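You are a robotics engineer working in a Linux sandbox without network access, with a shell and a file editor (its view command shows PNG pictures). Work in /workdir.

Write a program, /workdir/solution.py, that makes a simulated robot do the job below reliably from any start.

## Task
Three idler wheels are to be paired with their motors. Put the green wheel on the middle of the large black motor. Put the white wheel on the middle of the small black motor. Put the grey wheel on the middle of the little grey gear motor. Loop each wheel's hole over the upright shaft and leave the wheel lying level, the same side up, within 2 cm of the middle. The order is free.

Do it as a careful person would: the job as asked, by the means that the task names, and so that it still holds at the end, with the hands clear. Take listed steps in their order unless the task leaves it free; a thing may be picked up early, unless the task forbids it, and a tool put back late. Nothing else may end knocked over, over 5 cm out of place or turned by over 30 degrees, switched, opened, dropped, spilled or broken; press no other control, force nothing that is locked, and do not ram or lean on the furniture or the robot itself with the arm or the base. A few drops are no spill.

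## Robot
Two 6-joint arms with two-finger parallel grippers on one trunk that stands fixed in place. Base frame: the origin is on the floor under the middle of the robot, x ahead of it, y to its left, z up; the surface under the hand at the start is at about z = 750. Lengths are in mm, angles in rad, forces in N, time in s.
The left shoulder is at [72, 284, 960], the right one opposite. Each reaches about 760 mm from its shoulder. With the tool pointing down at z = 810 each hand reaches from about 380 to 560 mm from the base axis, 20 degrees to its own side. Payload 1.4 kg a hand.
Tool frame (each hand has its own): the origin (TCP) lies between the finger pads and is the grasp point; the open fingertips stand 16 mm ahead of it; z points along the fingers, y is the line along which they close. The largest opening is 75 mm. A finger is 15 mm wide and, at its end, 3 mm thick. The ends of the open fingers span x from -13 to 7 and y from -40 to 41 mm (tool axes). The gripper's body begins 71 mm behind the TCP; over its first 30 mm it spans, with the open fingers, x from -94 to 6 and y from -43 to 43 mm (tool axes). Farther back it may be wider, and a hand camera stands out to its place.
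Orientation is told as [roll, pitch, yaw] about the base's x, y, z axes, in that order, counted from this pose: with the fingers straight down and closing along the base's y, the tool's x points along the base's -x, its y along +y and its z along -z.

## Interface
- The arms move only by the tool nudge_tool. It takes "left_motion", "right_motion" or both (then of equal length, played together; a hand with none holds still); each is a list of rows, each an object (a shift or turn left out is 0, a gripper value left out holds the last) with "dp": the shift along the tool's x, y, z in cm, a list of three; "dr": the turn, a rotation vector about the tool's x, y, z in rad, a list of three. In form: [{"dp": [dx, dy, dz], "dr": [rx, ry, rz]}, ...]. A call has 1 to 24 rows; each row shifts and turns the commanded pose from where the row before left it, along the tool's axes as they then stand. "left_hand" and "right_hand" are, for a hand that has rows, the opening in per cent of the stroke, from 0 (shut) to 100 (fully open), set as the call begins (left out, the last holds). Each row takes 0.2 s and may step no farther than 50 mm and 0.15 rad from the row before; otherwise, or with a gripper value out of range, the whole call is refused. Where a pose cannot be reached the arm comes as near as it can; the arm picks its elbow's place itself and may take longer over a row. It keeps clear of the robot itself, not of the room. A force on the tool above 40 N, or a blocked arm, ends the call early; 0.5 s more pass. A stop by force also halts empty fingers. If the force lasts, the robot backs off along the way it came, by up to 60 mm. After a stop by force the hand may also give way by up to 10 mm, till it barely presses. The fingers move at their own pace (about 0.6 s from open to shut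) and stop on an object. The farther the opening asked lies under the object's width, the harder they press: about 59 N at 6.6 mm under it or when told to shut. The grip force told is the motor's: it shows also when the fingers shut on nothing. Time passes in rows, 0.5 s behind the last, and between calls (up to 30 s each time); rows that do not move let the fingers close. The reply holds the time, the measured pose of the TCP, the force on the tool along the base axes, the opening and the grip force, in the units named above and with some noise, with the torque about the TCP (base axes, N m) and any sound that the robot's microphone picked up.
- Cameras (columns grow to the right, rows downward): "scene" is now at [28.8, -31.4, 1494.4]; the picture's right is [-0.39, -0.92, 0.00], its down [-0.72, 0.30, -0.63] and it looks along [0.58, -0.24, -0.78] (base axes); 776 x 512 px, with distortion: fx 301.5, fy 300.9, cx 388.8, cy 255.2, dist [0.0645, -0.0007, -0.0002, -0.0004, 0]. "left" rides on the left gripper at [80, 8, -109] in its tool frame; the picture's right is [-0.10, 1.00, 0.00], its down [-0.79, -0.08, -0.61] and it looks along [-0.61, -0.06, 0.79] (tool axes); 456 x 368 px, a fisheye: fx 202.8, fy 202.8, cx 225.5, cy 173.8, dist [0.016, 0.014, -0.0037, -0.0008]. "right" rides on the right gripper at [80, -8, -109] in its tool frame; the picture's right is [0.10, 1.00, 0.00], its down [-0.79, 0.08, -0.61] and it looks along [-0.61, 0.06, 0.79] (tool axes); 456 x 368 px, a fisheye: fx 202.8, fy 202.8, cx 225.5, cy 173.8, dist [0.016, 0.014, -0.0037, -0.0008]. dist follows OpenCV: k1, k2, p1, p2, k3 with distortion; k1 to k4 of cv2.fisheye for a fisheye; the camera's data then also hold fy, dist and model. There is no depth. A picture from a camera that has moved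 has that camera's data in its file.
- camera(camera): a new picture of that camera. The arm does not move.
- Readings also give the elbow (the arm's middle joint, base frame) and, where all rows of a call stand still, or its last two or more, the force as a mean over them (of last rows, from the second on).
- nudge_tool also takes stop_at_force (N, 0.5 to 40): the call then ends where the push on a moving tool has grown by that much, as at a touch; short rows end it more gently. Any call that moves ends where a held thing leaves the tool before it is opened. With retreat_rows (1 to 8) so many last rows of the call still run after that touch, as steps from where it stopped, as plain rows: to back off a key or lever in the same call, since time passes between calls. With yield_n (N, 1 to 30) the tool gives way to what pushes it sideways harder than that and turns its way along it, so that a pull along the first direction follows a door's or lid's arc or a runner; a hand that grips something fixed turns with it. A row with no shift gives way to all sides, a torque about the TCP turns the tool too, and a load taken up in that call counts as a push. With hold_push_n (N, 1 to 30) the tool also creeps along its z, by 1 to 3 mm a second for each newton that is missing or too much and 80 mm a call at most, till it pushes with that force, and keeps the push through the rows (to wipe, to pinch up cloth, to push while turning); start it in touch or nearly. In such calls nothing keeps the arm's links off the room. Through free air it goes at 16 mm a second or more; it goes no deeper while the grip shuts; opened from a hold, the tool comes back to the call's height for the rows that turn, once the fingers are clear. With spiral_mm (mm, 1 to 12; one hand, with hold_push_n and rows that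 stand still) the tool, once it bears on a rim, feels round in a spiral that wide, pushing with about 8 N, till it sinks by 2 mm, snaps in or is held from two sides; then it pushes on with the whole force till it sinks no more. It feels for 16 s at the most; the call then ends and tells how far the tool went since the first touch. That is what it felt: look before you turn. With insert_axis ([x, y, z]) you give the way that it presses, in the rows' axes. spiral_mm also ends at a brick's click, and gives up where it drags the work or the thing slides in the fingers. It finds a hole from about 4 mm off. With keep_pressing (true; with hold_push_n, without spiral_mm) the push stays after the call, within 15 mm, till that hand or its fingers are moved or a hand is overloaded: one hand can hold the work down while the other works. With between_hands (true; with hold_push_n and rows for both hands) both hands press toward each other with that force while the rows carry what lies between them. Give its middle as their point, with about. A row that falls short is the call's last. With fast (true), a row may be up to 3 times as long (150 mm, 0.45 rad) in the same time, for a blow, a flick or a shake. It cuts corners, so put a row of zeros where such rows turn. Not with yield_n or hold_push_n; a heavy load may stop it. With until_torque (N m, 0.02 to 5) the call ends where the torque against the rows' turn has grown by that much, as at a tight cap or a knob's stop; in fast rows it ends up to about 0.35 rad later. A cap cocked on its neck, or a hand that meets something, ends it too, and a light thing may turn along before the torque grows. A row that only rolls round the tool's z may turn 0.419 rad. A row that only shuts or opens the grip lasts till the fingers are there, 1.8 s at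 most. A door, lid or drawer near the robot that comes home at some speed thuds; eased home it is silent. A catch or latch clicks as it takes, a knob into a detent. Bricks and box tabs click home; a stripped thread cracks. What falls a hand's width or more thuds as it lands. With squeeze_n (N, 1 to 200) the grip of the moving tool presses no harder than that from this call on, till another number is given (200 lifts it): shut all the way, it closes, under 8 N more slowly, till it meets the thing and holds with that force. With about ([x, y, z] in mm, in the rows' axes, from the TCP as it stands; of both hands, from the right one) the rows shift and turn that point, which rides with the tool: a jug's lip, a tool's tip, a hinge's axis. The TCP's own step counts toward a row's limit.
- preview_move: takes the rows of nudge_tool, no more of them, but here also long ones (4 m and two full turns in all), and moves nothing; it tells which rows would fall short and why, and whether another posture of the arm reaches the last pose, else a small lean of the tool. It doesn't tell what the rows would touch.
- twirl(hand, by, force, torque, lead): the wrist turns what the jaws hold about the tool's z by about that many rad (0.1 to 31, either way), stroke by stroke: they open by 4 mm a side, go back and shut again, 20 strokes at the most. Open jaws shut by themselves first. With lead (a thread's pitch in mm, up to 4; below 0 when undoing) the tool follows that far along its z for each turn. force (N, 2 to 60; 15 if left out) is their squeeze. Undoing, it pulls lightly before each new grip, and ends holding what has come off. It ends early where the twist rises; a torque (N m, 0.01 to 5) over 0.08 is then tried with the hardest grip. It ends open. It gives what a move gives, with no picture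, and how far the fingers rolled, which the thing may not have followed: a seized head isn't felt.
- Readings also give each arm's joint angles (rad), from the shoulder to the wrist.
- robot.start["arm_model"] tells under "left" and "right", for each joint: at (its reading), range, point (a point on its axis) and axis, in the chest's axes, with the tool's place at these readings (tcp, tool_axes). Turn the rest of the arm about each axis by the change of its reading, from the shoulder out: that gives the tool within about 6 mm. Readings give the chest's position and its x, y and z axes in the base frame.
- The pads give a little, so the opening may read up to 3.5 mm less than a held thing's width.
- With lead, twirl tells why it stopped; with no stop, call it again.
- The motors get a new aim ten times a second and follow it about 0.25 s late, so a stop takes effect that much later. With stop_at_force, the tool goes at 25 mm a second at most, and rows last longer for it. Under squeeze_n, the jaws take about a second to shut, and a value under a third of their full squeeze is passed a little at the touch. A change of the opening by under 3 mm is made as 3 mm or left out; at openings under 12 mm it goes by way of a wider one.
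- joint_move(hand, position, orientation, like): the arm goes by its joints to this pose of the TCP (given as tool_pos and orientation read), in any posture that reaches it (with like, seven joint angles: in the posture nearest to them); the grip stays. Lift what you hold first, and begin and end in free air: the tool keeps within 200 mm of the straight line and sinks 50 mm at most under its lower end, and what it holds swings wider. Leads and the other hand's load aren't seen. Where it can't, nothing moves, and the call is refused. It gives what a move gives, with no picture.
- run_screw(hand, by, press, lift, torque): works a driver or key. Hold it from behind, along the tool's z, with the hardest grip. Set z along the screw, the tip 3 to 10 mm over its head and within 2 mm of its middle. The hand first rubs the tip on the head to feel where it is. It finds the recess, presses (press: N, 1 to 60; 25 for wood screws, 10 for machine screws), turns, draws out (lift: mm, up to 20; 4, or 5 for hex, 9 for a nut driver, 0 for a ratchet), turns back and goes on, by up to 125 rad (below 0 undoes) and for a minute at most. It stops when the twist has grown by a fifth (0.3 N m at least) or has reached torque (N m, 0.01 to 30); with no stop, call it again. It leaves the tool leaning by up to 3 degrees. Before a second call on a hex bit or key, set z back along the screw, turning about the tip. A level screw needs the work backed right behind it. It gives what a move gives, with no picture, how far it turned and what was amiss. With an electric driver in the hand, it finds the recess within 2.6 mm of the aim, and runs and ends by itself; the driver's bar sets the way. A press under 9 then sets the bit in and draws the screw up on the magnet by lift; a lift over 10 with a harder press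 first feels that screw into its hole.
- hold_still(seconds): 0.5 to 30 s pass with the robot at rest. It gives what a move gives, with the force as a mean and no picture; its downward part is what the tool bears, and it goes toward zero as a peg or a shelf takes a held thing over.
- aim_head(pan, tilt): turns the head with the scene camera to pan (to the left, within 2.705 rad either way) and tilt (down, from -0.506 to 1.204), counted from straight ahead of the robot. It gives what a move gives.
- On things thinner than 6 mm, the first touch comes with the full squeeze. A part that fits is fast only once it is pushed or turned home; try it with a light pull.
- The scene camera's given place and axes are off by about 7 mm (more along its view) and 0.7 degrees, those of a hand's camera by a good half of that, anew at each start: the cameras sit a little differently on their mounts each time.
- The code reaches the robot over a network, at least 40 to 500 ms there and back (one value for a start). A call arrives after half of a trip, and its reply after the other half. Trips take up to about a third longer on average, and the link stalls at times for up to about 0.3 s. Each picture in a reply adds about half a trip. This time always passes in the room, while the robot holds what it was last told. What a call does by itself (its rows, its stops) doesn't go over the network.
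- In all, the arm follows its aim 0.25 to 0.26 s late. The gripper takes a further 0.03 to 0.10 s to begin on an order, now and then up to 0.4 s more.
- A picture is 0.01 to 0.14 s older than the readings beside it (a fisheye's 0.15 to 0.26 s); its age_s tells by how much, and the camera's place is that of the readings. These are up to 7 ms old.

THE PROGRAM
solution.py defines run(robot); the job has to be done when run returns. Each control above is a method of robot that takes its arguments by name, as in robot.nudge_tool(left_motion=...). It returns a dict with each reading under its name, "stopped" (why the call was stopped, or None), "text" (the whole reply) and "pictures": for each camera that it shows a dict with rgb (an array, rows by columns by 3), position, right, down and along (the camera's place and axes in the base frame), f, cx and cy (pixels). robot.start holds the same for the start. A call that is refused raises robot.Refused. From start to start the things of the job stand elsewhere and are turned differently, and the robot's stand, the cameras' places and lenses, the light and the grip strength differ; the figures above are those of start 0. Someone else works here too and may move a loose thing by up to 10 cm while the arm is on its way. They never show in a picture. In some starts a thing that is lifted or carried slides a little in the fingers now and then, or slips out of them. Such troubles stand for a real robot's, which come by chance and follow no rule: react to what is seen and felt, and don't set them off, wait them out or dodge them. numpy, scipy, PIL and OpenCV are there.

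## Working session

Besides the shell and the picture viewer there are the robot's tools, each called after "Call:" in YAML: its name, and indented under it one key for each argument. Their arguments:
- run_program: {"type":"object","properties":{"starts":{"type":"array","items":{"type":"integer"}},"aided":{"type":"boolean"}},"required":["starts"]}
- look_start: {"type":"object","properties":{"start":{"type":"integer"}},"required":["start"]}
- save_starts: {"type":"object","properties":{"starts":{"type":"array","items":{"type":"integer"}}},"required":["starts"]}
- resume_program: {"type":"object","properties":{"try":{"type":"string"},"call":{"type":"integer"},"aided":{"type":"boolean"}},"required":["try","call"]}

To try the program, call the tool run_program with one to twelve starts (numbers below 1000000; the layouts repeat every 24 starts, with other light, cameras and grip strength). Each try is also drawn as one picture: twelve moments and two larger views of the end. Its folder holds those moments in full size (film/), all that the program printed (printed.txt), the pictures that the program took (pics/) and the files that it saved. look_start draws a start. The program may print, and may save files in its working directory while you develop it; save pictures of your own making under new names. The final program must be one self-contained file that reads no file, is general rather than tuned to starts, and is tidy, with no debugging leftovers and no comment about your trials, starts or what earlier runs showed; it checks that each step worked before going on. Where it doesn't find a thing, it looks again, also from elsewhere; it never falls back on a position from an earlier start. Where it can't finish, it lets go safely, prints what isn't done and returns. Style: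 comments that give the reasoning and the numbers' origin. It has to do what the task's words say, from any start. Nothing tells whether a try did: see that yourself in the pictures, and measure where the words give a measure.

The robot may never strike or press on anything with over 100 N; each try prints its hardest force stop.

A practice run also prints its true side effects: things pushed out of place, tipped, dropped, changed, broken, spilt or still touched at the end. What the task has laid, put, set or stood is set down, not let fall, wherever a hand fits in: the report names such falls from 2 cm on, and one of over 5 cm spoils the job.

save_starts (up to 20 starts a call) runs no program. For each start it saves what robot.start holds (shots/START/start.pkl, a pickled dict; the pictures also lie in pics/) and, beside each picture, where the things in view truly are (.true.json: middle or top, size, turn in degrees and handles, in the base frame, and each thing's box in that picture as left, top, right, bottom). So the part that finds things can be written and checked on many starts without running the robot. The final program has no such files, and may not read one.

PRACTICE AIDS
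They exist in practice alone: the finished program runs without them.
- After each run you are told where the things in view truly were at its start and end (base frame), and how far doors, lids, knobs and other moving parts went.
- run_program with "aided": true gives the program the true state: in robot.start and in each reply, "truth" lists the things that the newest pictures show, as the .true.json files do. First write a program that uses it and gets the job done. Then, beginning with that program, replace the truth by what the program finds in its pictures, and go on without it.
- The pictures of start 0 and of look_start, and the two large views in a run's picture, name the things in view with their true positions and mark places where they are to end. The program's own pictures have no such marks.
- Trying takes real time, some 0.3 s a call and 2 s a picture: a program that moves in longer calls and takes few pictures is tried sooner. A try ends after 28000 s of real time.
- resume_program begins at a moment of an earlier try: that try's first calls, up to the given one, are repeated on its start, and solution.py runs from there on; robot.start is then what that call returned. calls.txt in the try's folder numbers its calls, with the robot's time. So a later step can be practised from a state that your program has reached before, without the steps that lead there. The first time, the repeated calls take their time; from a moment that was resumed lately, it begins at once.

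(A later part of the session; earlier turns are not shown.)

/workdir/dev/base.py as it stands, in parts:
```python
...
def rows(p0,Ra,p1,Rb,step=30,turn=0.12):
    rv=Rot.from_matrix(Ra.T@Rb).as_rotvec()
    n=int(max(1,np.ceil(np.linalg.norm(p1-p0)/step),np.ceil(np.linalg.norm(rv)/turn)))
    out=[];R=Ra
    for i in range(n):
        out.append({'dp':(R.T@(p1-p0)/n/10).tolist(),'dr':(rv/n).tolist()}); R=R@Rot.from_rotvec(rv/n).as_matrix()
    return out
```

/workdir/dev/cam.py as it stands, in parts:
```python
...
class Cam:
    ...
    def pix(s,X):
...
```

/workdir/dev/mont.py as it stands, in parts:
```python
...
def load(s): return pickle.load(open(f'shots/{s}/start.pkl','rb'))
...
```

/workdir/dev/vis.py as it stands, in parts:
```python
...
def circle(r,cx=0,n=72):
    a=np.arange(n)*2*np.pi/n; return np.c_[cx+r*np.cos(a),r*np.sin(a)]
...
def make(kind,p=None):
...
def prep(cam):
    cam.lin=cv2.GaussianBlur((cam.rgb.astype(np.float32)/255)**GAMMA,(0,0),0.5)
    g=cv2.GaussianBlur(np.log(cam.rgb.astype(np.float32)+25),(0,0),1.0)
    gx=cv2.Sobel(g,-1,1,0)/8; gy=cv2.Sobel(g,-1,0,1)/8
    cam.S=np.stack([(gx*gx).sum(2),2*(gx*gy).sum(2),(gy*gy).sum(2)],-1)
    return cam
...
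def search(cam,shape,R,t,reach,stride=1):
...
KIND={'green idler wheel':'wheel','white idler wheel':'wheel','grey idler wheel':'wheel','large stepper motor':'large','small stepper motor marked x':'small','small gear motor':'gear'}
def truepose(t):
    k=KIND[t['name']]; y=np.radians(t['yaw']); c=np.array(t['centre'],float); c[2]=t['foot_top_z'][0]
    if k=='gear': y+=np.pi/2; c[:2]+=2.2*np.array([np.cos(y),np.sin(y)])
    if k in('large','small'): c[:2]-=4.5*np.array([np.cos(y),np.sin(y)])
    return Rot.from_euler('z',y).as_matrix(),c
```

```bash
cd /workdir; cat > dev/col.py <<'E'
import os; os.environ['OMP_NUM_THREADS']='1'; os.environ['OPENBLAS_NUM_THREADS']='1'
import pickle,sys,json,glob
sys.path.insert(0,'dev')
from vis import *
np.set_printoptions(precision=2,suppress=True,linewidth=200)
ALL=pickle.load(open('dev/all.pkl','rb')); rows={}
def feat(c): l=np.log(c+6.); return np.stack([l[...,2]-l[...,0],l[...,1]-(l[...,0]+l[...,2])/2,l[...,1]],-1)
def samp(cam,R,t,P):
    uv=cam.pix(P@R.T+t).astype(np.float32); return cv2.remap(cam.rgb.astype(np.float32),uv[None],None,cv2.INTER_LINEAR)[0]
def ring(r,z,cx=0): return np.c_[circle(r,cx,24),np.full(24,z)]
def add(cam,name,R,t,src):
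    k=KIND[name]; tab=np.median(feat(samp(cam,R,t,np.r_[ring(60,0),ring(75,0),ring(90,0)])),0)
    P={'wheel':ring(19,12),'large':ring(21,48.6),'small':ring(15.5,37.8),'gear':ring(11.5,23,-4)}[k]
    rows.setdefault((name[:11],src),[]).append(np.r_[np.median(feat(samp(cam,R,t,P)),0)-tab,tab])
    if k in('large','small'): rows.setdefault((name[:5]+' boss',src),[]).append(np.r_[np.median(feat(samp(cam,R,t,ring(7 if k=='small' else 9,39.2 if k=='small' else 50))),0)-tab,tab])
for s in range(24):
    d=pickle.load(open(f'shots/{s}/start.pkl','rb'))
    for c,p in d['pictures'].items():
        cam=prep(Cam(p))
        for t in json.load(open(f'shots/{s}/pics/000_{c}.true.json'))['things']:
            if t['name'] not in KIND or 'box' not in t: continue
            Ro,to=truepose(t); R=cam.R.T@Ro; t0=cam.R.T@(to-cam.p); sh=make(KIND[t['name']])
            if c!='scene' and np.linalg.norm(t0)>480: continue
            sc,t1=search(cam,sh,R,t0,7 if c=='scene' else 20)
            if sc>0.5: add(cam,t['name'],R,t1,'scene' if c=='scene' else 'hand')
for r in pickle.load(open('dev/cal1.pkl','rb')): add(Cam(r['pic']),r['name'],r['R'],r['t'],'close')
for k in sorted(rows):
    a=np.array(rows[k]); print(k,len(a),'med',np.median(a,0)[:3],'lo',np.percentile(a,2,0)[:3],'hi',np.percentile(a,98,0)[:3])
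a=np.vstack([np.array(v) for v in rows.values()])[:,3:]; print('table',np.percentile(a,[1,50,99],0))
E
python dev/col.py
```

```text
('green idler', 'close') 30 med [ 0.17  0.75 -0.03] lo [-0.01  0.69 -0.11] hi [0.22 0.88 0.07]
('green idler', 'hand') 12 med [ 0.12  0.79 -0.02] lo [ 0.06  0.74 -0.07] hi [0.16 0.87 0.06]
('green idler', 'scene') 24 med [ 0.13  0.77 -0.02] lo [ 0.03  0.68 -0.08] hi [0.19 0.85 0.06]
('grey idler ', 'close') 53 med [ 0.4   0.01 -0.21] lo [ 0.36 -0.   -0.42] hi [ 0.43  0.02 -0.06]
('grey idler ', 'hand') 20 med [ 0.39 -0.   -0.19] lo [ 0.36 -0.01 -0.23] hi [ 0.42  0.01 -0.16]
('grey idler ', 'scene') 9 med [ 0.38  0.   -0.19] lo [ 0.35 -0.01 -0.22] hi [ 0.39  0.01 -0.15]
('large boss', 'close') 37 med [ 0.52 -0.02  0.02] lo [ 0.15 -0.04 -0.28] hi [0.59 0.   0.67]
('large boss', 'hand') 23 med [ 0.55 -0.05 -0.  ] lo [ 0.1  -0.09 -1.06] hi [ 0.64 -0.01  0.51]
('large boss', 'scene') 20 med [ 0.6  -0.05  0.1 ] lo [ 0.46 -0.07 -0.09] hi [ 0.64 -0.04  0.33]
('large stepp', 'close') 37 med [ 0.53 -0.03 -0.65] lo [ 0.15 -0.04 -0.89] hi [ 0.58  0.   -0.18]
('large stepp', 'hand') 23 med [ 0.54 -0.04 -0.74] lo [ 0.35 -0.05 -1.03] hi [ 0.58 -0.01 -0.27]
('large stepp', 'scene') 20 med [ 0.58 -0.05 -0.68] lo [ 0.45 -0.05 -0.81] hi [ 0.6  -0.03 -0.44]
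('small boss', 'close') 75 med [ 0.53 -0.03 -0.08] lo [ 0.2  -0.06 -0.4 ] hi [0.6  0.   0.64]
('small boss', 'hand') 3 med [ 0.64 -0.08  0.13] lo [ 0.57 -0.08 -0.31] hi [ 0.65 -0.06  0.22]
('small boss', 'scene') 21 med [ 0.62 -0.07 -0.1 ] lo [ 0.58 -0.09 -0.21] hi [ 0.65 -0.06  0.28]
('small gear ', 'close') 73 med [ 0.45  0.01 -0.23] lo [ 0.35 -0.01 -0.46] hi [0.48 0.02 0.01]
('small gear ', 'hand') 3 med [ 0.35 -0.01 -0.36] lo [ 0.34 -0.02 -0.39] hi [ 0.36  0.   -0.33]
('small gear ', 'scene') 1 med [ 0.39 -0.   -0.29] lo [ 0.39 -0.   -0.29] hi [ 0.39 -0.   -0.29]
('small stepp', 'close') 75 med [ 0.53 -0.03 -0.69] lo [ 0.19 -0.04 -0.95] hi [0.59 0.01 0.  ]
('small stepp', 'hand') 3 med [ 0.54 -0.03 -0.67] lo [ 0.48 -0.04 -0.93] hi [ 0.54 -0.03 -0.62]
('small stepp', 'scene') 21 med [ 0.52 -0.03 -0.81] lo [ 0.42 -0.04 -0.98] hi [ 0.55 -0.01 -0.65]
('white idler', 'close') 38 med [ 0.52 -0.03  0.28] lo [ 0.48 -0.05  0.04] hi [ 0.56 -0.01  0.36]
('white idler', 'hand') 33 med [ 0.54 -0.04  0.27] lo [ 0.48 -0.06  0.16] hi [ 0.58 -0.02  0.34]
('white idler', 'scene') 23 med [ 0.55 -0.05  0.29] lo [ 0.5  -0.06  0.16] hi [ 0.58 -0.03  0.34]
table [[-0.95  0.16  4.14]
 [-0.86  0.19  4.83]
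 [-0.5   0.22  5.16]]
```

```bash
cd /workdir; ls; ls dev; wc -l dev/*.py; cat dev/base.py dev/cam.py dev/kin.py dev/mot.py dev/bundle.sh
```

```text
dev
pics
runs
shots
solution.py
start0
all.pkl
base.py
boom.py
bore.py
boxerr.py
bundle.sh
cal0.pkl
cal0.py
cal1.pkl
cal1.py
cam.py
close.py
col.py
crops.png
crops.py
edge.py
errm.py
exp2.py
exp3.py
exp4.py
exp5.py
exp6.py
exp7.py
fit1.py
fric.py
kin.py
logm.py
m0.png
m1.png
mont.py
mot.py
par.json
reach.py
rep.py
rep2.py
rep3.py
res4.pkl
summ.py
surv.py
vis.py
zoom.py
   22 dev/base.py
   15 dev/boom.py
   16 dev/bore.py
   18 dev/boxerr.py
   23 dev/cal0.py
   75 dev/cal1.py
   27 dev/cam.py
   17 dev/close.py
   29 dev/col.py
   18 dev/crops.py
   22 dev/edge.py
   29 dev/errm.py
   49 dev/exp2.py
   11 dev/exp3.py
   23 dev/exp4.py
   30 dev/exp5.py
   25 dev/exp6.py
   21 dev/exp7.py
   23 dev/fit1.py
   17 dev/fric.py
   22 dev/kin.py
    9 dev/logm.py
   10 dev/mont.py
   23 dev/mot.py
   11 dev/reach.py
   13 dev/rep.py
   12 dev/rep2.py
   15 dev/rep3.py
   11 dev/summ.py
    8 dev/surv.py
  131 dev/vis.py
   11 dev/zoom.py
  786 total
import numpy as np, pickle, time
from scipy.spatial.transform import Rotation as Rot
R0=np.diag([-1.,1,-1])
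def ori2R(o): return Rot.from_euler('xyz',o).as_matrix()@R0
def R2ori(R): return Rot.from_matrix(R@R0).as_euler('xyz')
def toolR(az,pitch): return Rot.from_euler('z',az).as_matrix()@Rot.from_euler('y',-pitch).as_matrix()@R0
AX={'left':np.array([60,300.]),'right':np.array([60,-300.])}
class Log:
    def __init__(s,robot): s.r=robot; s.log=[('start',{},robot.start)]; s.last=robot.start
    def call(s,name,**k):
        r=getattr(s.r,name)(**k); s.log.append((name,k,r))
        if 'left_tool_pos' in r: s.last=r
        return r
    def save(s): pickle.dump(s.log,open('log.pkl','wb'))
    def pose(s,h): return np.array(s.last[h+'_tool_pos']),ori2R(s.last[h+'_orientation'])
def rows(p0,Ra,p1,Rb,step=30,turn=0.12):
    rv=Rot.from_matrix(Ra.T@Rb).as_rotvec()
    n=int(max(1,np.ceil(np.linalg.norm(p1-p0)/step),np.ceil(np.linalg.norm(rv)/turn)))
    out=[];R=Ra
    for i in range(n):
        out.append({'dp':(R.T@(p1-p0)/n/10).tolist(),'dr':(rv/n).tolist()}); R=R@Rot.from_rotvec(rv/n).as_matrix()
    return out
import numpy as np, cv2
from scipy.spatial.transform import Rotation as Rot
class Cam:
    def __init__(s,p):
        s.p=np.array(p['position'],float); R=np.array([p['right'],p['down'],p['along']],float).T
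        s.R=Rot.from_matrix(R).as_matrix(); s.f=np.array([p['f'],p.get('fy',p['f'])]); s.c=np.array([p['cx'],p['cy']]); s.d=np.array(p['dist']); s.fish=p['model']=='fisheye'; s.rgb=p.get('rgb')
    def pix(s,X):
        X=np.asarray(X,float)
        if s.fish:
            r=np.hypot(X[...,0],X[...,1])+1e-9; t=np.arctan2(r,X[...,2]); t2=t*t; k=s.d
            td=t*(1+t2*(k[0]+t2*(k[1]+t2*(k[2]+t2*k[3]))))
            return X[...,:2]*(td/r)[...,None]*s.f+s.c
        x=X[...,0]/X[...,2]; y=X[...,1]/X[...,2]; r2=x*x+y*y; k1,k2,p1,p2,k3=s.d
        g=1+r2*(k1+r2*(k2+r2*k3))
        return np.stack([x*g+2*p1*x*y+p2*(r2+2*x*x),y*g+p1*(r2+2*y*y)+2*p2*x*y],-1)*s.f+s.c
    def proj(s,P): return s.pix((np.asarray(P,float)-s.p)@s.R)
    def ray(s,uv):
        uv=np.asarray(uv,float); q=(uv-s.c)/s.f
        if s.fish:
            td=np.linalg.norm(q,axis=-1)+1e-9; t=td.copy(); k=s.d
            for i in range(8):
                t2=t*t; t=td/(1+t2*(k[0]+t2*(k[1]+t2*(k[2]+t2*k[3]))))
            return np.concatenate([q*(np.sin(t)/td)[...,None],np.cos(t)[...,None]],-1)
        x=q.copy()
        for i in range(10):
            x=x+(q-(s.pix(np.concatenate([x,np.ones_like(x[...,:1])],-1))-s.c)/s.f)*0.85
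        v=np.concatenate([x,np.ones_like(x[...,:1])],-1); return v/np.linalg.norm(v,axis=-1,keepdims=True)
import numpy as np
from scipy.spatial.transform import Rotation as Rot
J6=[0,1,3,4,5,6]
class Kin:
    def __init__(s,start,h):
        m=start['arm_model'][h]; c=np.array(start['chest position'])
        s.at=np.array(m['at'])[J6]; s.rng=np.array(m['range'])[J6]; s.pt=np.array(m['point'])[J6]+c; s.ax=np.array(m['axis'])[J6]; s.ax/=np.linalg.norm(s.ax,axis=1,keepdims=True)
        s.tcp=np.array(m['tcp'])+c; s.R=Rot.from_matrix(np.array(m['tool_axes']).T).as_matrix()
    def fk(s,q,full=False):
        R=np.eye(3); t=np.zeros(3); P=[];A=[]
        for p,a,d in zip(s.pt,s.ax,q-s.at):
            P.append(R@p+t); A.append(R@a); r=Rot.from_rotvec(a*d).as_matrix(); t=t+R@(p-r@p); R=R@r
        p=R@s.tcp+t
        if full: P=np.array(P); A=np.array(A); return p,R@s.R,np.r_[np.cross(A,p-P).T,A.T],P
        return p,R@s.R
    def ik(s,p,R,q):
        q=np.array(q,float); W=np.array([1,1,1,200,200,200.])
        for i in range(60):
            p1,R1,J,_=s.fk(q,True); e=np.r_[p-p1,Rot.from_matrix(R@R1.T).as_rotvec()]*W
            if np.abs(e).max()<1e-3: break
            J=J*W[:,None]; q=np.clip(q+np.clip(np.linalg.solve(J.T@J+4*np.eye(6),J.T@e),-.3,.3),*s.rng.T)
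        return q,np.linalg.norm(e)
def Rz(a): return Rot.from_euler('z',a).as_matrix()
def sweep(h,p0,Ra,p1,Rb,step=40,turn=0.13):
    """rows along a path that is straight in cylinder coordinates round the shoulder"""
    def cyl(p,R):
        d=p[:2]-AX[h]; a=np.arctan2(d[1],d[0]); return np.array([a,np.hypot(*d),p[2]]),Rz(-a)@R
    (c0,L0),(c1,L1)=cyl(p0,Ra),cyl(p1,Rb); rv=Rot.from_matrix(L0.T@L1).as_rotvec()
    n=int(max(1,np.ceil(np.linalg.norm((c1-c0)*[max(c0[1],c1[1]),1,1])/step),np.ceil((np.linalg.norm(rv)+abs(c1[0]-c0[0]))/turn)))
    out=[];p,R=p0,Ra
    for i in range(1,n+1):
        a,r,z=c0+(c1-c0)*i/n; q=np.r_[AX[h]+r*np.array([np.cos(a),np.sin(a)]),z]; Q=Rz(a)@L0@Rot.from_rotvec(rv*i/n).as_matrix()
        out.append({'dp':(R.T@(q-p)/10).tolist(),'dr':Rot.from_matrix(R.T@Q).as_rotvec().tolist()}); p,R=q,Q
    return out
def polar(h,az,r,z,pitch,yaw=0): return np.r_[AX[h]+r*np.array([np.cos(az),np.sin(az)]),z],toolR(az+yaw,pitch)
def go(L,h,p,R,rest=1,step=40,**k):
    rw=sweep(h,*L.pose(h),np.array(p,float),R,step)+[{}]*rest
    while rw:
        r=L.call('nudge_tool',**{h+'_motion':rw[:24]},**k); rw=rw[24:]
        if r['stopped']: print('STOP',r['stopped']); break
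    return r
def park(L):
    for h,s in(('left',1),('right',-1)):
        r=go(L,h,*polar(h,s*0.9,220,980,0.0))
        print(h,r[h+'_tool_pos'],r[h+'_joint angles'],r[h+'_elbow'])
#!/bin/bash
# bundle dev modules and an experiment into solution.py
cd /workdir; cat dev/base.py dev/cam.py dev/kin.py dev/vis.py dev/mot.py $1 | grep -v '^from cam import' > solution.py
```

```bash
cd /workdir; cat dev/vis.py; cat dev/par.json
```

```text
import numpy as np, cv2
from scipy.spatial.transform import Rotation as Rot
from cam import Cam
def circle(r,cx=0,n=72):
    a=np.arange(n)*2*np.pi/n; return np.c_[cx+r*np.cos(a),r*np.sin(a)]
def rect(x0,x1,y0,y1): return np.array([[x0,y0],[x1,y0],[x1,y1],[x0,y1]],float)
def octagon(a,c):
    b=a-c; return np.array([[a,-b],[a,b],[b,a],[-b,a],[-a,b],[-a,-b],[-b,-a],[b,-a]],float)
class Prism:
    def __init__(s,o,z0,z1,use='tbs',solid=True):
        s.o=o; s.z0=z0; s.z1=z1; s.use=use; s.solid=solid; s.round=len(o)>20
        s.d=np.roll(o,-1,0)-o; s.len=np.linalg.norm(s.d,axis=1); s.n=np.c_[s.d[:,1],-s.d[:,0]]/s.len[:,None]
        s.N=np.r_[np.c_[s.n,np.zeros(len(o))],[[0,0,1],[0,0,-1]]]; s.D=np.r_[(s.n*o).sum(1),z1,-z0]
    def edges(s,eye,step):
        front=((eye[:2]-s.o)*s.n).sum(1)>0
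        cum=np.r_[0,np.cumsum(s.len)]; t=np.arange(step/2,cum[-1],step); i=np.searchsorted(cum,t)-1
        xy=s.o[i]+s.d[i]*((t-cum[i])/s.len[i])[:,None]; T=np.c_[s.d[i]/s.len[i,None],np.zeros(len(i))]
        if s.round:
            c=s.o.mean(0); u=xy-c; T=np.c_[-u[:,1],u[:,0],0*t]; T/=np.linalg.norm(T,axis=1,keepdims=True)
        out=[]
        if 't' in s.use:
            k=front[i]|(eye[2]>s.z1); out.append(np.c_[xy,np.full(len(i),s.z1),T,front[i]*1][k])
        if 'b' in s.use:
            k=front[i]|(eye[2]<s.z0); out.append(np.c_[xy,np.full(len(i),s.z0),T,0*t+2][k])
        if 's' in s.use:
            prev=np.roll(front,1)
            for v,sil in zip(s.o[(front!=prev) if s.round else (front|prev)],(front!=prev)[(front!=prev) if s.round else (front|prev)]):
                z=np.arange(s.z0+step/2,s.z1,step); out.append(np.c_[np.tile(v,(len(z),1)),z,np.tile([0,0,1,3 if sil else 4],(len(z),1))])
        return np.vstack(out) if out else np.zeros((0,7))
    def hides(s,P,eye):
        a=P@s.N.T-s.D+0.05; b=(eye-P)@s.N.T
        t=-a/np.where(np.abs(b)<1e-9,1e-9,b)
        return np.maximum(np.where(b<0,t,0).max(1),0)<np.where(b>=0,t,1).min(1)
def outline(shape,eye,step):
    out=[]
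    for i,p in enumerate(shape):
        E=p.edges(eye,step)
        for q in shape:
            if q is not p and q.solid and len(E): E=E[~q.hides(E[:,:3],eye)]
        E[:,6]+=10*i
        out.append(E)
    E=np.vstack(out); return E[:,:3],E[:,3:6],E[:,6].astype(int)
PAR={'wheel':dict(r=27.5,h=12,rh=10.5),
     'large':dict(a=28.5,c=6.5,c2=7.5,z0=5,z1=45,h=49.5,rb=13.3,hb=51,rs=4,hs=69),
     'small':dict(a=21,c=4.8,c2=6,z0=4,z1=34,h=38.5,rb=10,hb=40,rs=2.5,hs=62),
     'gear':dict(r=15.3,rt=15.3,z0=1,h=27,off=4.5,rs=5.5,rh=5.5,h0=30,hs=41,ear=22,ew=3.5,he=26,bi=14.5,bx=20.3,bw=7.5,b0=6,b1=22)}
import os,json
if os.path.exists('/workdir/dev/par.json'): PAR=json.load(open('/workdir/dev/par.json'))
def make(kind,p=None):
    p=p or PAR[kind]
    if kind=='wheel': return [Prism(circle(p['r']),0,p['h']),Prism(circle(p['rh']),p['h']-1,p['h'],'t',False)]
    if kind in('large','small'):
        return [Prism(octagon(p['a'],p['c']),0,p['z0'],'b'),Prism(octagon(p['a'],p['c2']),p['z0'],p['z1'],'bs'),Prism(octagon(p['a'],p['c']),p['z1'],p['h'],'tb'),
                Prism(circle(p['rb']),p['h'],p['hb'],'t'),Prism(circle(p['rs']),p['hb'],p['hs'],'ts')]
    o=-p['off']
    return [Prism(circle(p['r'],o),p['z0'],p['h']-1,'bs'),Prism(circle(p['rt'],o),p['h']-1,p['h'],'t'),Prism(circle(p['rs']),p['h0'],p['hs']-1,'s'),Prism(circle(p['rh']),p['hs']-1,p['hs'],'t'),
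            Prism(rect(o-p['ew'],o+p['ew'],-p['ear'],p['ear']),p['he']-.8,p['he'],'t'),Prism(rect(o+p['bi'],o+p['bx'],-p['bw'],p['bw']),p['b0'],p['b1'])]
GAMMA=2.2
def prep(cam):
    cam.lin=cv2.GaussianBlur((cam.rgb.astype(np.float32)/255)**GAMMA,(0,0),0.5)
    g=cv2.GaussianBlur(np.log(cam.rgb.astype(np.float32)+25),(0,0),1.0)
    gx=cv2.Sobel(g,-1,1,0)/8; gy=cv2.Sobel(g,-1,0,1)/8
    cam.S=np.stack([(gx*gx).sum(2),2*(gx*gy).sum(2),(gy*gy).sum(2)],-1)
    return cam
def view(cam,shape,R,t,px=1.3):
    """R,t: object in the camera frame"""
    eye=-R.T@t; P,T,tag=outline(shape,eye,px*np.linalg.norm(t)/cam.f[0])
    X=P@R.T+t; uv=cam.pix(X); d=cam.pix(X+0.1*T@R.T)-uv
    L=np.linalg.norm(d,axis=1); n=np.c_[d[:,1],-d[:,0]]/L[:,None]
    w=L/0.1*np.linalg.norm(t)/cam.f[0]
    H,W=cam.rgb.shape[:2]; k=(uv[:,0]>3)&(uv[:,0]<W-4)&(uv[:,1]>3)&(uv[:,1]<H-4)
    if getattr(cam,'mask',None) is not None: k[k]=~cam.mask[uv[k,1].round().astype(int),uv[k,0].round().astype(int)]
    return P[k],uv[k],n[k],np.minimum(w[k],1),tag[k]
def search(cam,shape,R,t,reach,stride=1):
    P,uv,n,w,tag=view(cam,shape,R,t,2.0)
    if len(P)<10: return 0,t
    g=np.arange(-reach,reach+1,stride); sh=np.stack(np.meshgrid(g,g),-1).reshape(-1,2)
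    H,W=cam.S.shape[:2]; q=uv.round().astype(int)[None]+sh[:,None]
    S=cam.S[q[...,1].clip(0,H-1),q[...,0].clip(0,W-1)]
    a=(S*np.c_[n[:,0]**2,n[:,0]*n[:,1],n[:,1]**2]).sum(-1).clip(0); b=S[...,0]+S[...,2]
    sc=((2*a-b)/(b+0.04**2))@w/w.sum(); i=sc.argmax()
    c=P.mean(0)@R.T+t; return sc[i],t+cam.ray(cam.pix(c)+sh[i])*np.linalg.norm(c)-c
def measure(cam,uv,n,reach):
    s=np.arange(-reach-1,reach+1.01,0.5); tg=np.c_[-n[:,1],n[:,0]]
    prof=0
    for o in(-0.7,0.7):
        q=(uv+o*tg)[:,None]+s[None,:,None]*n[:,None]
        prof=prof+cv2.remap(cam.lin,q.astype(np.float32),None,cv2.INTER_CUBIC,borderMode=cv2.BORDER_REPLICATE)/2
    g=np.linalg.norm(prof[:,2:]-prof[:,:-2],axis=2); s=s[1:-1]
    rel=g/(np.linalg.norm(prof[:,1:-1],axis=2)+0.02)
    pk=(g[:,1:-1]>g[:,:-2])&(g[:,1:-1]>=g[:,2:])
    sc=pk*rel[:,1:-1]*np.exp(-0.5*(s[1:-1]/(0.6*reach))**2); j=sc.argmax(1)+1; i=np.arange(len(uv))
    a,b,c=g[i,j-1],g[i,j],g[i,j+1]
    off=s[j]+0.5*0.5*(a-c)/np.minimum(a-2*b+c,-1e-9)
    ok=sc.max(1)>0
    return np.where(ok,off,0),np.where(ok,rel[i,j],0)
def refine(cam,shape,R,t,tilt=0.07,reaches=(4,3,3,2,2,1.5,1.5),yawprior=0.3,detail=False):
    R0=R.copy(); t0=t.copy()
    for reach in reaches:
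        P,uv,n,w,tag=view(cam,shape,R,t)
        if len(P)<10: return R,t,None
        off,st=measure(cam,uv,n,reach); w0=w*st**2/(st**2+0.12**2)
        X=P@R.T+t
        Ju=np.stack([((cam.pix(X+0.01*e)-uv)*n).sum(1)/0.01 for e in np.eye(3)],1)
        J=np.c_[Ju,np.cross(P@R.T,Ju)@R]
        pr=np.r_[[1/100.**2]*3,1/tilt**2,1/tilt**2,1/yawprior**2]; e=np.r_[t0-t,Rot.from_matrix(R.T@R0).as_rotvec()]
        x=np.zeros(6)
        for it in range(4):
            r=off-J@x; wt=w0/(1+(r/(0.25*reach))**2)
            A=J.T@(J*wt[:,None])+np.diag(pr); x=np.linalg.solve(A,J.T@(wt*off)+pr*e)
        t=t+x[:3]; R=R@Rot.from_rotvec(x[3:]).as_matrix()
    r=off-J@x
    info=dict(q=(w*(np.abs(r)<0.7)*(st>0.08)).sum()/w.sum(),cov=np.linalg.inv(A),n=len(P),uv=uv+n*(J@x)[:,None],nrm=n,r=r,wt=wt,tag=tag,P=P,st=st)
    return R,t,info
def draw(cam,info,size=400,gain=1.2):
    uv=info['uv']; c=(uv.min(0)+uv.max(0))/2; h=(uv.max(0)-uv.min(0)).max()/2+8; k=size/2/h
    z=cv2.warpAffine(cam.rgb,np.array([[k,0,size/2-k*c[0]],[0,k,size/2-k*c[1]]]),(size,size),flags=cv2.INTER_CUBIC)
    z=np.clip(z*gain,0,255).astype(np.uint8)
    for p,r,st in zip(uv,info['r'],info['st']):
        q=(p-c)*k+size/2; cv2.circle(z,(int(q[0]*16),int(q[1]*16)),20,(0,255,255) if abs(r)<.7 and st>.08 else (255,0,0),-1,cv2.LINE_AA,4)
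    return z
def montage(ims,fn,cols=5):
    ims=list(ims)
    while len(ims)%cols: ims.append(ims[0]*0)
    cv2.imwrite(fn,np.vstack([np.hstack(ims[i:i+cols]) for i in range(0,len(ims),cols)])[:,:,::-1])
KIND={'green idler wheel':'wheel','white idler wheel':'wheel','grey idler wheel':'wheel','large stepper motor':'large','small stepper motor marked x':'small','small gear motor':'gear'}
def truepose(t):
    k=KIND[t['name']]; y=np.radians(t['yaw']); c=np.array(t['centre'],float); c[2]=t['foot_top_z'][0]
    if k=='gear': y+=np.pi/2; c[:2]+=2.2*np.array([np.cos(y),np.sin(y)])
    if k in('large','small'): c[:2]-=4.5*np.array([np.cos(y),np.sin(y)])
    return Rot.from_euler('z',y).as_matrix(),c
{"wheel": {"r": 27.93773838503035, "h": 11.957096833889384, "rh": 11.191907669673752}, "large": {"a": 28.259796961707302, "c": 8.21729904620644, "c2": 7.6191916875585415, "z0": 6.48922844185567, "z1": 43.563715397215354, "h": 48.60707516715935, "rb": 13.282449843991708, "hb": 49.92184246489782, "rs": 3.771221826598753, "hs": 66.45050180442192}, "small": {"a": 20.895007743856947, "c": 6.16133350128202, "c2": 5.618607770568324, "z0": 6.670781121216667, "z1": 32.952073027117585, "h": 37.80810256660421, "rb": 9.732336415116707, "hb": 39.162424389713784, "rs": 2.482088573766451, "hs": 59.26775786254495}, "gear": {"r": 15.76761420843693, "rt": 15.526753079061002, "z0": 0.3291202879151297, "h": 23.078148619921404, "off": 3.95997384912471, "rs": 5.9324254734707775, "rh": 5.41788216927155, "h0": 29.999969453834687, "hs": 38.1491782554808, "ear": 22.07415704008964, "ew": 3.3554061012498324, "he": 22.77110092654092, "bi": 14.03947697766598, "bx": 19.98217455568235, "bw": 7.224831193153533, "b0": 3.053365145477217, "b1": 18.564379979924492}}
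```

View /workdir/start0/pics/000_scene.png

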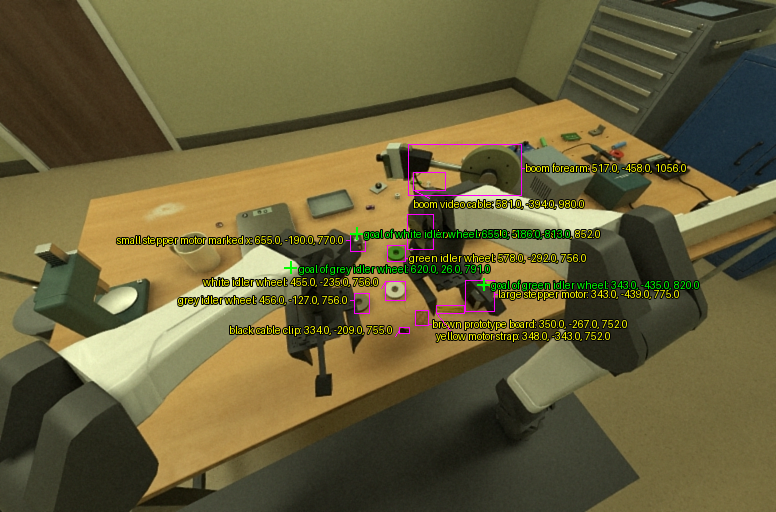

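```bash
cd /workdir; ls runs runs/* | head -100; cat dev/exp4.py; cat dev/col.py; cat dev/surv.py; cat shots/0/pics/*scene*.true.json | head -c 3000; ls shots/0 shots/0/pics
```

```text
runs:
003_start2
004_start2
005_start2
006_start24
006_start27
007_start14
007_start19
007_start20
007_start7
008_start10
008_start19
009_start10
009_start8
010_start8

runs/003_start2:
calls.txt
film
film.png
log.pkl
pics
printed.txt
solution.py

runs/004_start2:
calls.txt
film
film.png
log.pkl
pics
printed.txt
solution.py

runs/005_start2:
calls.txt
film
film.png
log.pkl
pics
printed.txt
solution.py

runs/006_start24:
calls.txt
film
film.png
log.pkl
pics
printed.txt
solution.py

runs/006_start27:
calls.txt
film
film.png
log.pkl
pics
printed.txt
solution.py

runs/007_start14:
calls.txt
film
film.png
log.pkl
pics
printed.txt
solution.py

runs/007_start19:
calls.txt
film
film.png
log.pkl
pics
printed.txt
solution.py

runs/007_start20:
calls.txt
film
film.png
log.pkl
pics
printed.txt
solution.py

runs/007_start7:
calls.txt
film
film.png
log.pkl
pics
printed.txt
solution.py

runs/008_start10:
calls.txt
film
def run(robot):
    L=Log(robot); K={h:Kin(robot.start,h) for h in AX}
    try:
        park(L); L.call('aim_head',pan=0.0,tilt=0.9); L.call('hold_still',seconds=0.5); r=L.call('camera',camera='scene')
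        T={t['name']:t for t in r['truth'] if t['name'] in KIND}
        P={n:truepose(t)[1] for n,t in T.items()}; top={'wheel':762,'large':820,'small':813,'gear':791}
        for name in ('small gear motor','small stepper motor marked x','large stepper motor','white idler wheel','grey idler wheel'):
            p=P[name]; h=min(AX,key=lambda h:np.linalg.norm(p[:2]-AX[h])); s=1 if h=='left' else -1; k=KIND[name]
            az=np.arctan2(*(p[:2]-AX[h])[::-1]); rad=np.linalg.norm(p[:2]-AX[h])
            go(L,h,*polar(h,az,min(rad-60,380),920,0.5))
            views=[(0.6,0,0,70),(0.6,0,0,35),(0.45,0.5,0,35),(0.75,-0.5,0,35),(0.8,0,0,30),(0.6,0,40,40),(0.35,0,0,50),(0.7,0.9,20,35),(0.7,-0.9,20,35),(1.0,0,35,35)]
            if k=='wheel': views=[(0.5,0,0,90),(0.5,0,0,40),(0.7,0.3,40,50),(0.3,0,0,70)]
            for pi,yw,fw,dz in views:
                R=toolR(az+yw,pi); q=np.r_[p[:2]+fw*np.array([np.cos(az+yw),np.sin(az+yw)]),top[k]+dz]
                c=q+R@[80,0,-109]
                if any(np.linalg.norm(x[:2]-P[n][:2])<70 and x[2]<top[KIND[n]]+32 for n in P if n!=name for x in (c,q,(c+q)/2+[0,0,10])): continue
                if K[h].ik(q,R,np.array(L.last[h+'_joint angles'])[J6])[1]>0.5: continue
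                a,A=L.pose(h); go(L,h,np.r_[a[:2],max(a[2],870)],A,0); go(L,h,np.r_[q[:2],max(q[2],870)],R,0); go(L,h,q,R,2); L.call('camera',camera=h)
            a,A=L.pose(h); go(L,h,np.r_[a[:2],880],A,0); go(L,h,*polar(h,az,min(rad-60,300),930,0.4),0)
            if k=='gear':
                for g in (60,30,0,100): go(L,h,*L.pose(h),6,**{h+'_hand':g}); L.call('camera',camera=h)
            go(L,h,*polar(h,s*0.9,220,980,0.0),0)
    finally: L.save()
import os; os.environ['OMP_NUM_THREADS']='1'; os.environ['OPENBLAS_NUM_THREADS']='1'
import pickle,sys,json,glob
sys.path.insert(0,'dev')
from vis import *
np.set_printoptions(precision=2,suppress=True,linewidth=200)
ALL=pickle.load(open('dev/all.pkl','rb')); rows={}
def feat(c): l=np.log(c+6.); return np.stack([l[...,2]-l[...,0],l[...,1]-(l[...,0]+l[...,2])/2,l[...,1]],-1)
def samp(cam,R,t,P):
    uv=cam.pix(P@R.T+t).astype(np.float32); return cv2.remap(cam.rgb.astype(np.float32),uv[None],None,cv2.INTER_LINEAR)[0]
def ring(r,z,cx=0): return np.c_[circle(r,cx,24),np.full(24,z)]
def add(cam,name,R,t,src):
    k=KIND[name]; tab=np.median(feat(samp(cam,R,t,np.r_[ring(60,0),ring(75,0),ring(90,0)])),0)
    P={'wheel':ring(19,12),'large':ring(21,48.6),'small':ring(15.5,37.8),'gear':ring(11.5,23,-4)}[k]
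    rows.setdefault((name[:11],src),[]).append(np.r_[np.median(feat(samp(cam,R,t,P)),0)-tab,tab])
    if k in('large','small'): rows.setdefault((name[:5]+' boss',src),[]).append(np.r_[np.median(feat(samp(cam,R,t,ring(7 if k=='small' else 9,39.2 if k=='small' else 50))),0)-tab,tab])
for s in range(24):
    d=pickle.load(open(f'shots/{s}/start.pkl','rb'))
    for c,p in d['pictures'].items():
        cam=prep(Cam(p))
        for t in json.load(open(f'shots/{s}/pics/000_{c}.true.json'))['things']:
            if t['name'] not in KIND or 'box' not in t: continue
            Ro,to=truepose(t); R=cam.R.T@Ro; t0=cam.R.T@(to-cam.p); sh=make(KIND[t['name']])
            if c!='scene' and np.linalg.norm(t0)>480: continue
            sc,t1=search(cam,sh,R,t0,7 if c=='scene' else 20)
            if sc>0.5: add(cam,t['name'],R,t1,'scene' if c=='scene' else 'hand')
for r in pickle.load(open('dev/cal1.pkl','rb')): add(Cam(r['pic']),r['name'],r['R'],r['t'],'close')
for k in sorted(rows):
    a=np.array(rows[k]); print(k,len(a),'med',np.median(a,0)[:3],'lo',np.percentile(a,2,0)[:3],'hi',np.percentile(a,98,0)[:3])
a=np.vstack([np.array(v) for v in rows.values()])[:,3:]; print('table',np.percentile(a,[1,50,99],0))
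import pickle,sys,numpy as np,cv2
rowsl=[]
for run in sys.argv[1:]:
    log=pickle.load(open(run+'/log.pkl','rb'))
    ims=[(c,p['rgb']) for n,k,r in log if n=='camera' for c,p in r['pictures'].items()]
    rowsl.append(np.hstack([im for c,im in ims if c=='scene'][:2]+[np.zeros((512,272,3),np.uint8)]))
    rowsl.append(np.hstack([im for c,im in ims if c!='scene'][:4]))
cv2.imwrite('dev/m0.png',np.vstack(rowsl)[:,:,::-1])
{"time_s": 0.0, "things": [{"name": "green idler wheel", "centre": [578.0, -292.0, 756.0], "size": [56.0, 55.0, 12.0], "yaw": 134.0, "tilt": 0, "foot_top_z": [750.0, 762.0], "box": [387, 245, 405, 261]}, {"name": "large stepper motor", "centre": [343.0, -439.0, 775.0], "size": [66.0, 57.0, 51.0], "yaw": -86.0, "tilt": 0, "foot_top_z": [750.0, 801.0], "box": [465, 280, 494, 311]}, {"name": "white idler wheel", "centre": [455.0, -235.0, 756.0], "size": [56.0, 55.0, 12.0], "yaw": -161.0, "tilt": 0, "foot_top_z": [750.0, 762.0], "box": [385, 281, 405, 300]}, {"name": "small stepper motor marked x", "centre": [655.0, -190.0, 770.0], "size": [51.0, 42.0, 40.0], "yaw": -94.0, "tilt": 0, "foot_top_z": [750.0, 790.0], "box": [350, 233, 365, 251]}, {"name": "grey idler wheel", "centre": [456.0, -127.0, 756.0], "size": [56.0, 55.0, 12.0], "yaw": 88.0, "tilt": 0, "foot_top_z": [750.0, 762.0], "box": [354, 293, 369, 313]}, {"name": "small gear motor", "centre": [618.0, 26.0, 763.0], "size": [44.0, 36.0, 27.0], "yaw": 99.0, "tilt": 0, "foot_top_z": [750.0, 777.0]}, {"name": "brown prototype board", "centre": [350.0, -267.0, 752.0], "size": [34.0, 40.0, 4.0], "yaw": 59.0, "tilt": 0, "foot_top_z": [750.0, 754.0], "box": [415, 310, 428, 325]}, {"name": "black cable clip", "centre": [334.0, -209.0, 755.0], "size": [26.0, 12.0, 9.0], "yaw": 63.0, "tilt": 0, "foot_top_z": [750.0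, 759.0], "box": [399, 327, 409, 333]}, {"name": "yellow motor strap", "centre": [348.0, -343.0, 752.0], "size": [94.0, 18.0, 4.0], "yaw": 63.0, "tilt": 0, "foot_top_z": [750.0, 754.0], "box": [436, 305, 464, 313]}, {"name": "large stepper motor shaft", "centre": [343.0, -435.0, 809.0], "moves": "turns", "axis": [0.0, 0.0, 1.0], "pivot": [343.0, -435.0, 801.0], "now": 0.0, "shut_open": [0.0, 360.0]}, {"name": "boom signal wire", "centre": [535.0, -383.0, 980.0], "corners": [[514.0, -406.0, 995.0], [526.0, -442.0, 979.0], [584.0, -344.0, 964.0], [584.0, -344.0, 964.0]], "top_z": 995.0}, {"name": "boom servo wire", "centre": [547.0, -388.0, 966.0], "corners": [[527.0, -444.0, 976.0], [527.0, -444.0, 976.0], [586.0, -345.0, 962.0], [586.0, -345.0, 962.0]], "top_z": 987.0}, {"name": "boom turntable", "centre": [557.0, -399.0, 852.0], "moves": "turns", "axis": [0.0, 0.0, 1.0], "pivot": [558.0, -408.0, 801.0], "now": -0.0, "shut_open": [0.0, 20.0], "box": [407, 214, 433, 249]}, {"name": "boom upper link", "centre": [512.0, -489.0, 987.0], "moves": "turns", "axis": [-0.77, 0.63, 0.0], "pivot": [581.0, -386.0, 876.0], "now": -0.0, "shut_open": [0.0, 20.0]}, {"name": "boom forearm", "centre": [517.0, -458.0, 1056.0], "moves": "turns", "axis": [-0.77, 0.63, 0.0], "pivot": [498.0, -487.0, 1056.0], "now": 0.0, "shut_open": [0.0, 25.0], "box": [408, 144, 521, 195]}, {"name": "boom video cable", "centre": [581.0, -394.0, 980.0], "corners": [[532.0, -446.0, 971.0], [532.0, -446.0, 971.0], [594.0, -340.0, 1036.0], [594.0, -340.0, 1036.0]], "top_z": 1036.0, "box": [413, 172, 445, 190]}]}shots/0:
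pics
start.pkl

shots/0/pics:
000_left.json
000_left.png
000_left.true.json
000_right.json
000_right.png
000_right.true.json
000_scene.json
000_scene.png
000_scene.true.json
```

```bash
cd /workdir; python3 - <<'E'
import pickle,glob,numpy as np,cv2
ims=[]
for run in sorted(glob.glob('runs/00[67]*')):
    log=pickle.load(open(run+'/log.pkl','rb'))
    s=[(p['rgb'],p['along']) for n,k,r in log if n=='camera' for c,p in r['pictures'].items() if c=='scene']
    print(run,len(s),[x[1] for x in s])
    ims.append(s[0][0])
cv2.imwrite('dev/m0.png',np.vstack([np.hstack(ims[i:i+2]) for i in (0,2,4)])[:,:,::-1])
E
```

```text
runs/006_start24 2 [array([ 0.6201, -0.0014, -0.7845]), array([ 8.243e-01,  3.000e-04, -5.661e-01])]
runs/006_start27 2 [array([ 0.6206,  0.0013, -0.7841]), array([ 8.246e-01,  2.000e-04, -5.657e-01])]
runs/007_start14 1 [array([ 0.6209, -0.0009, -0.7839])]
runs/007_start19 1 [array([ 6.202e-01,  7.000e-04, -7.844e-01])]
runs/007_start20 1 [array([ 6.222e-01, -7.000e-04, -7.829e-01])]
runs/007_start7 1 [array([ 6.198e-01,  2.000e-04, -7.847e-01])]
```

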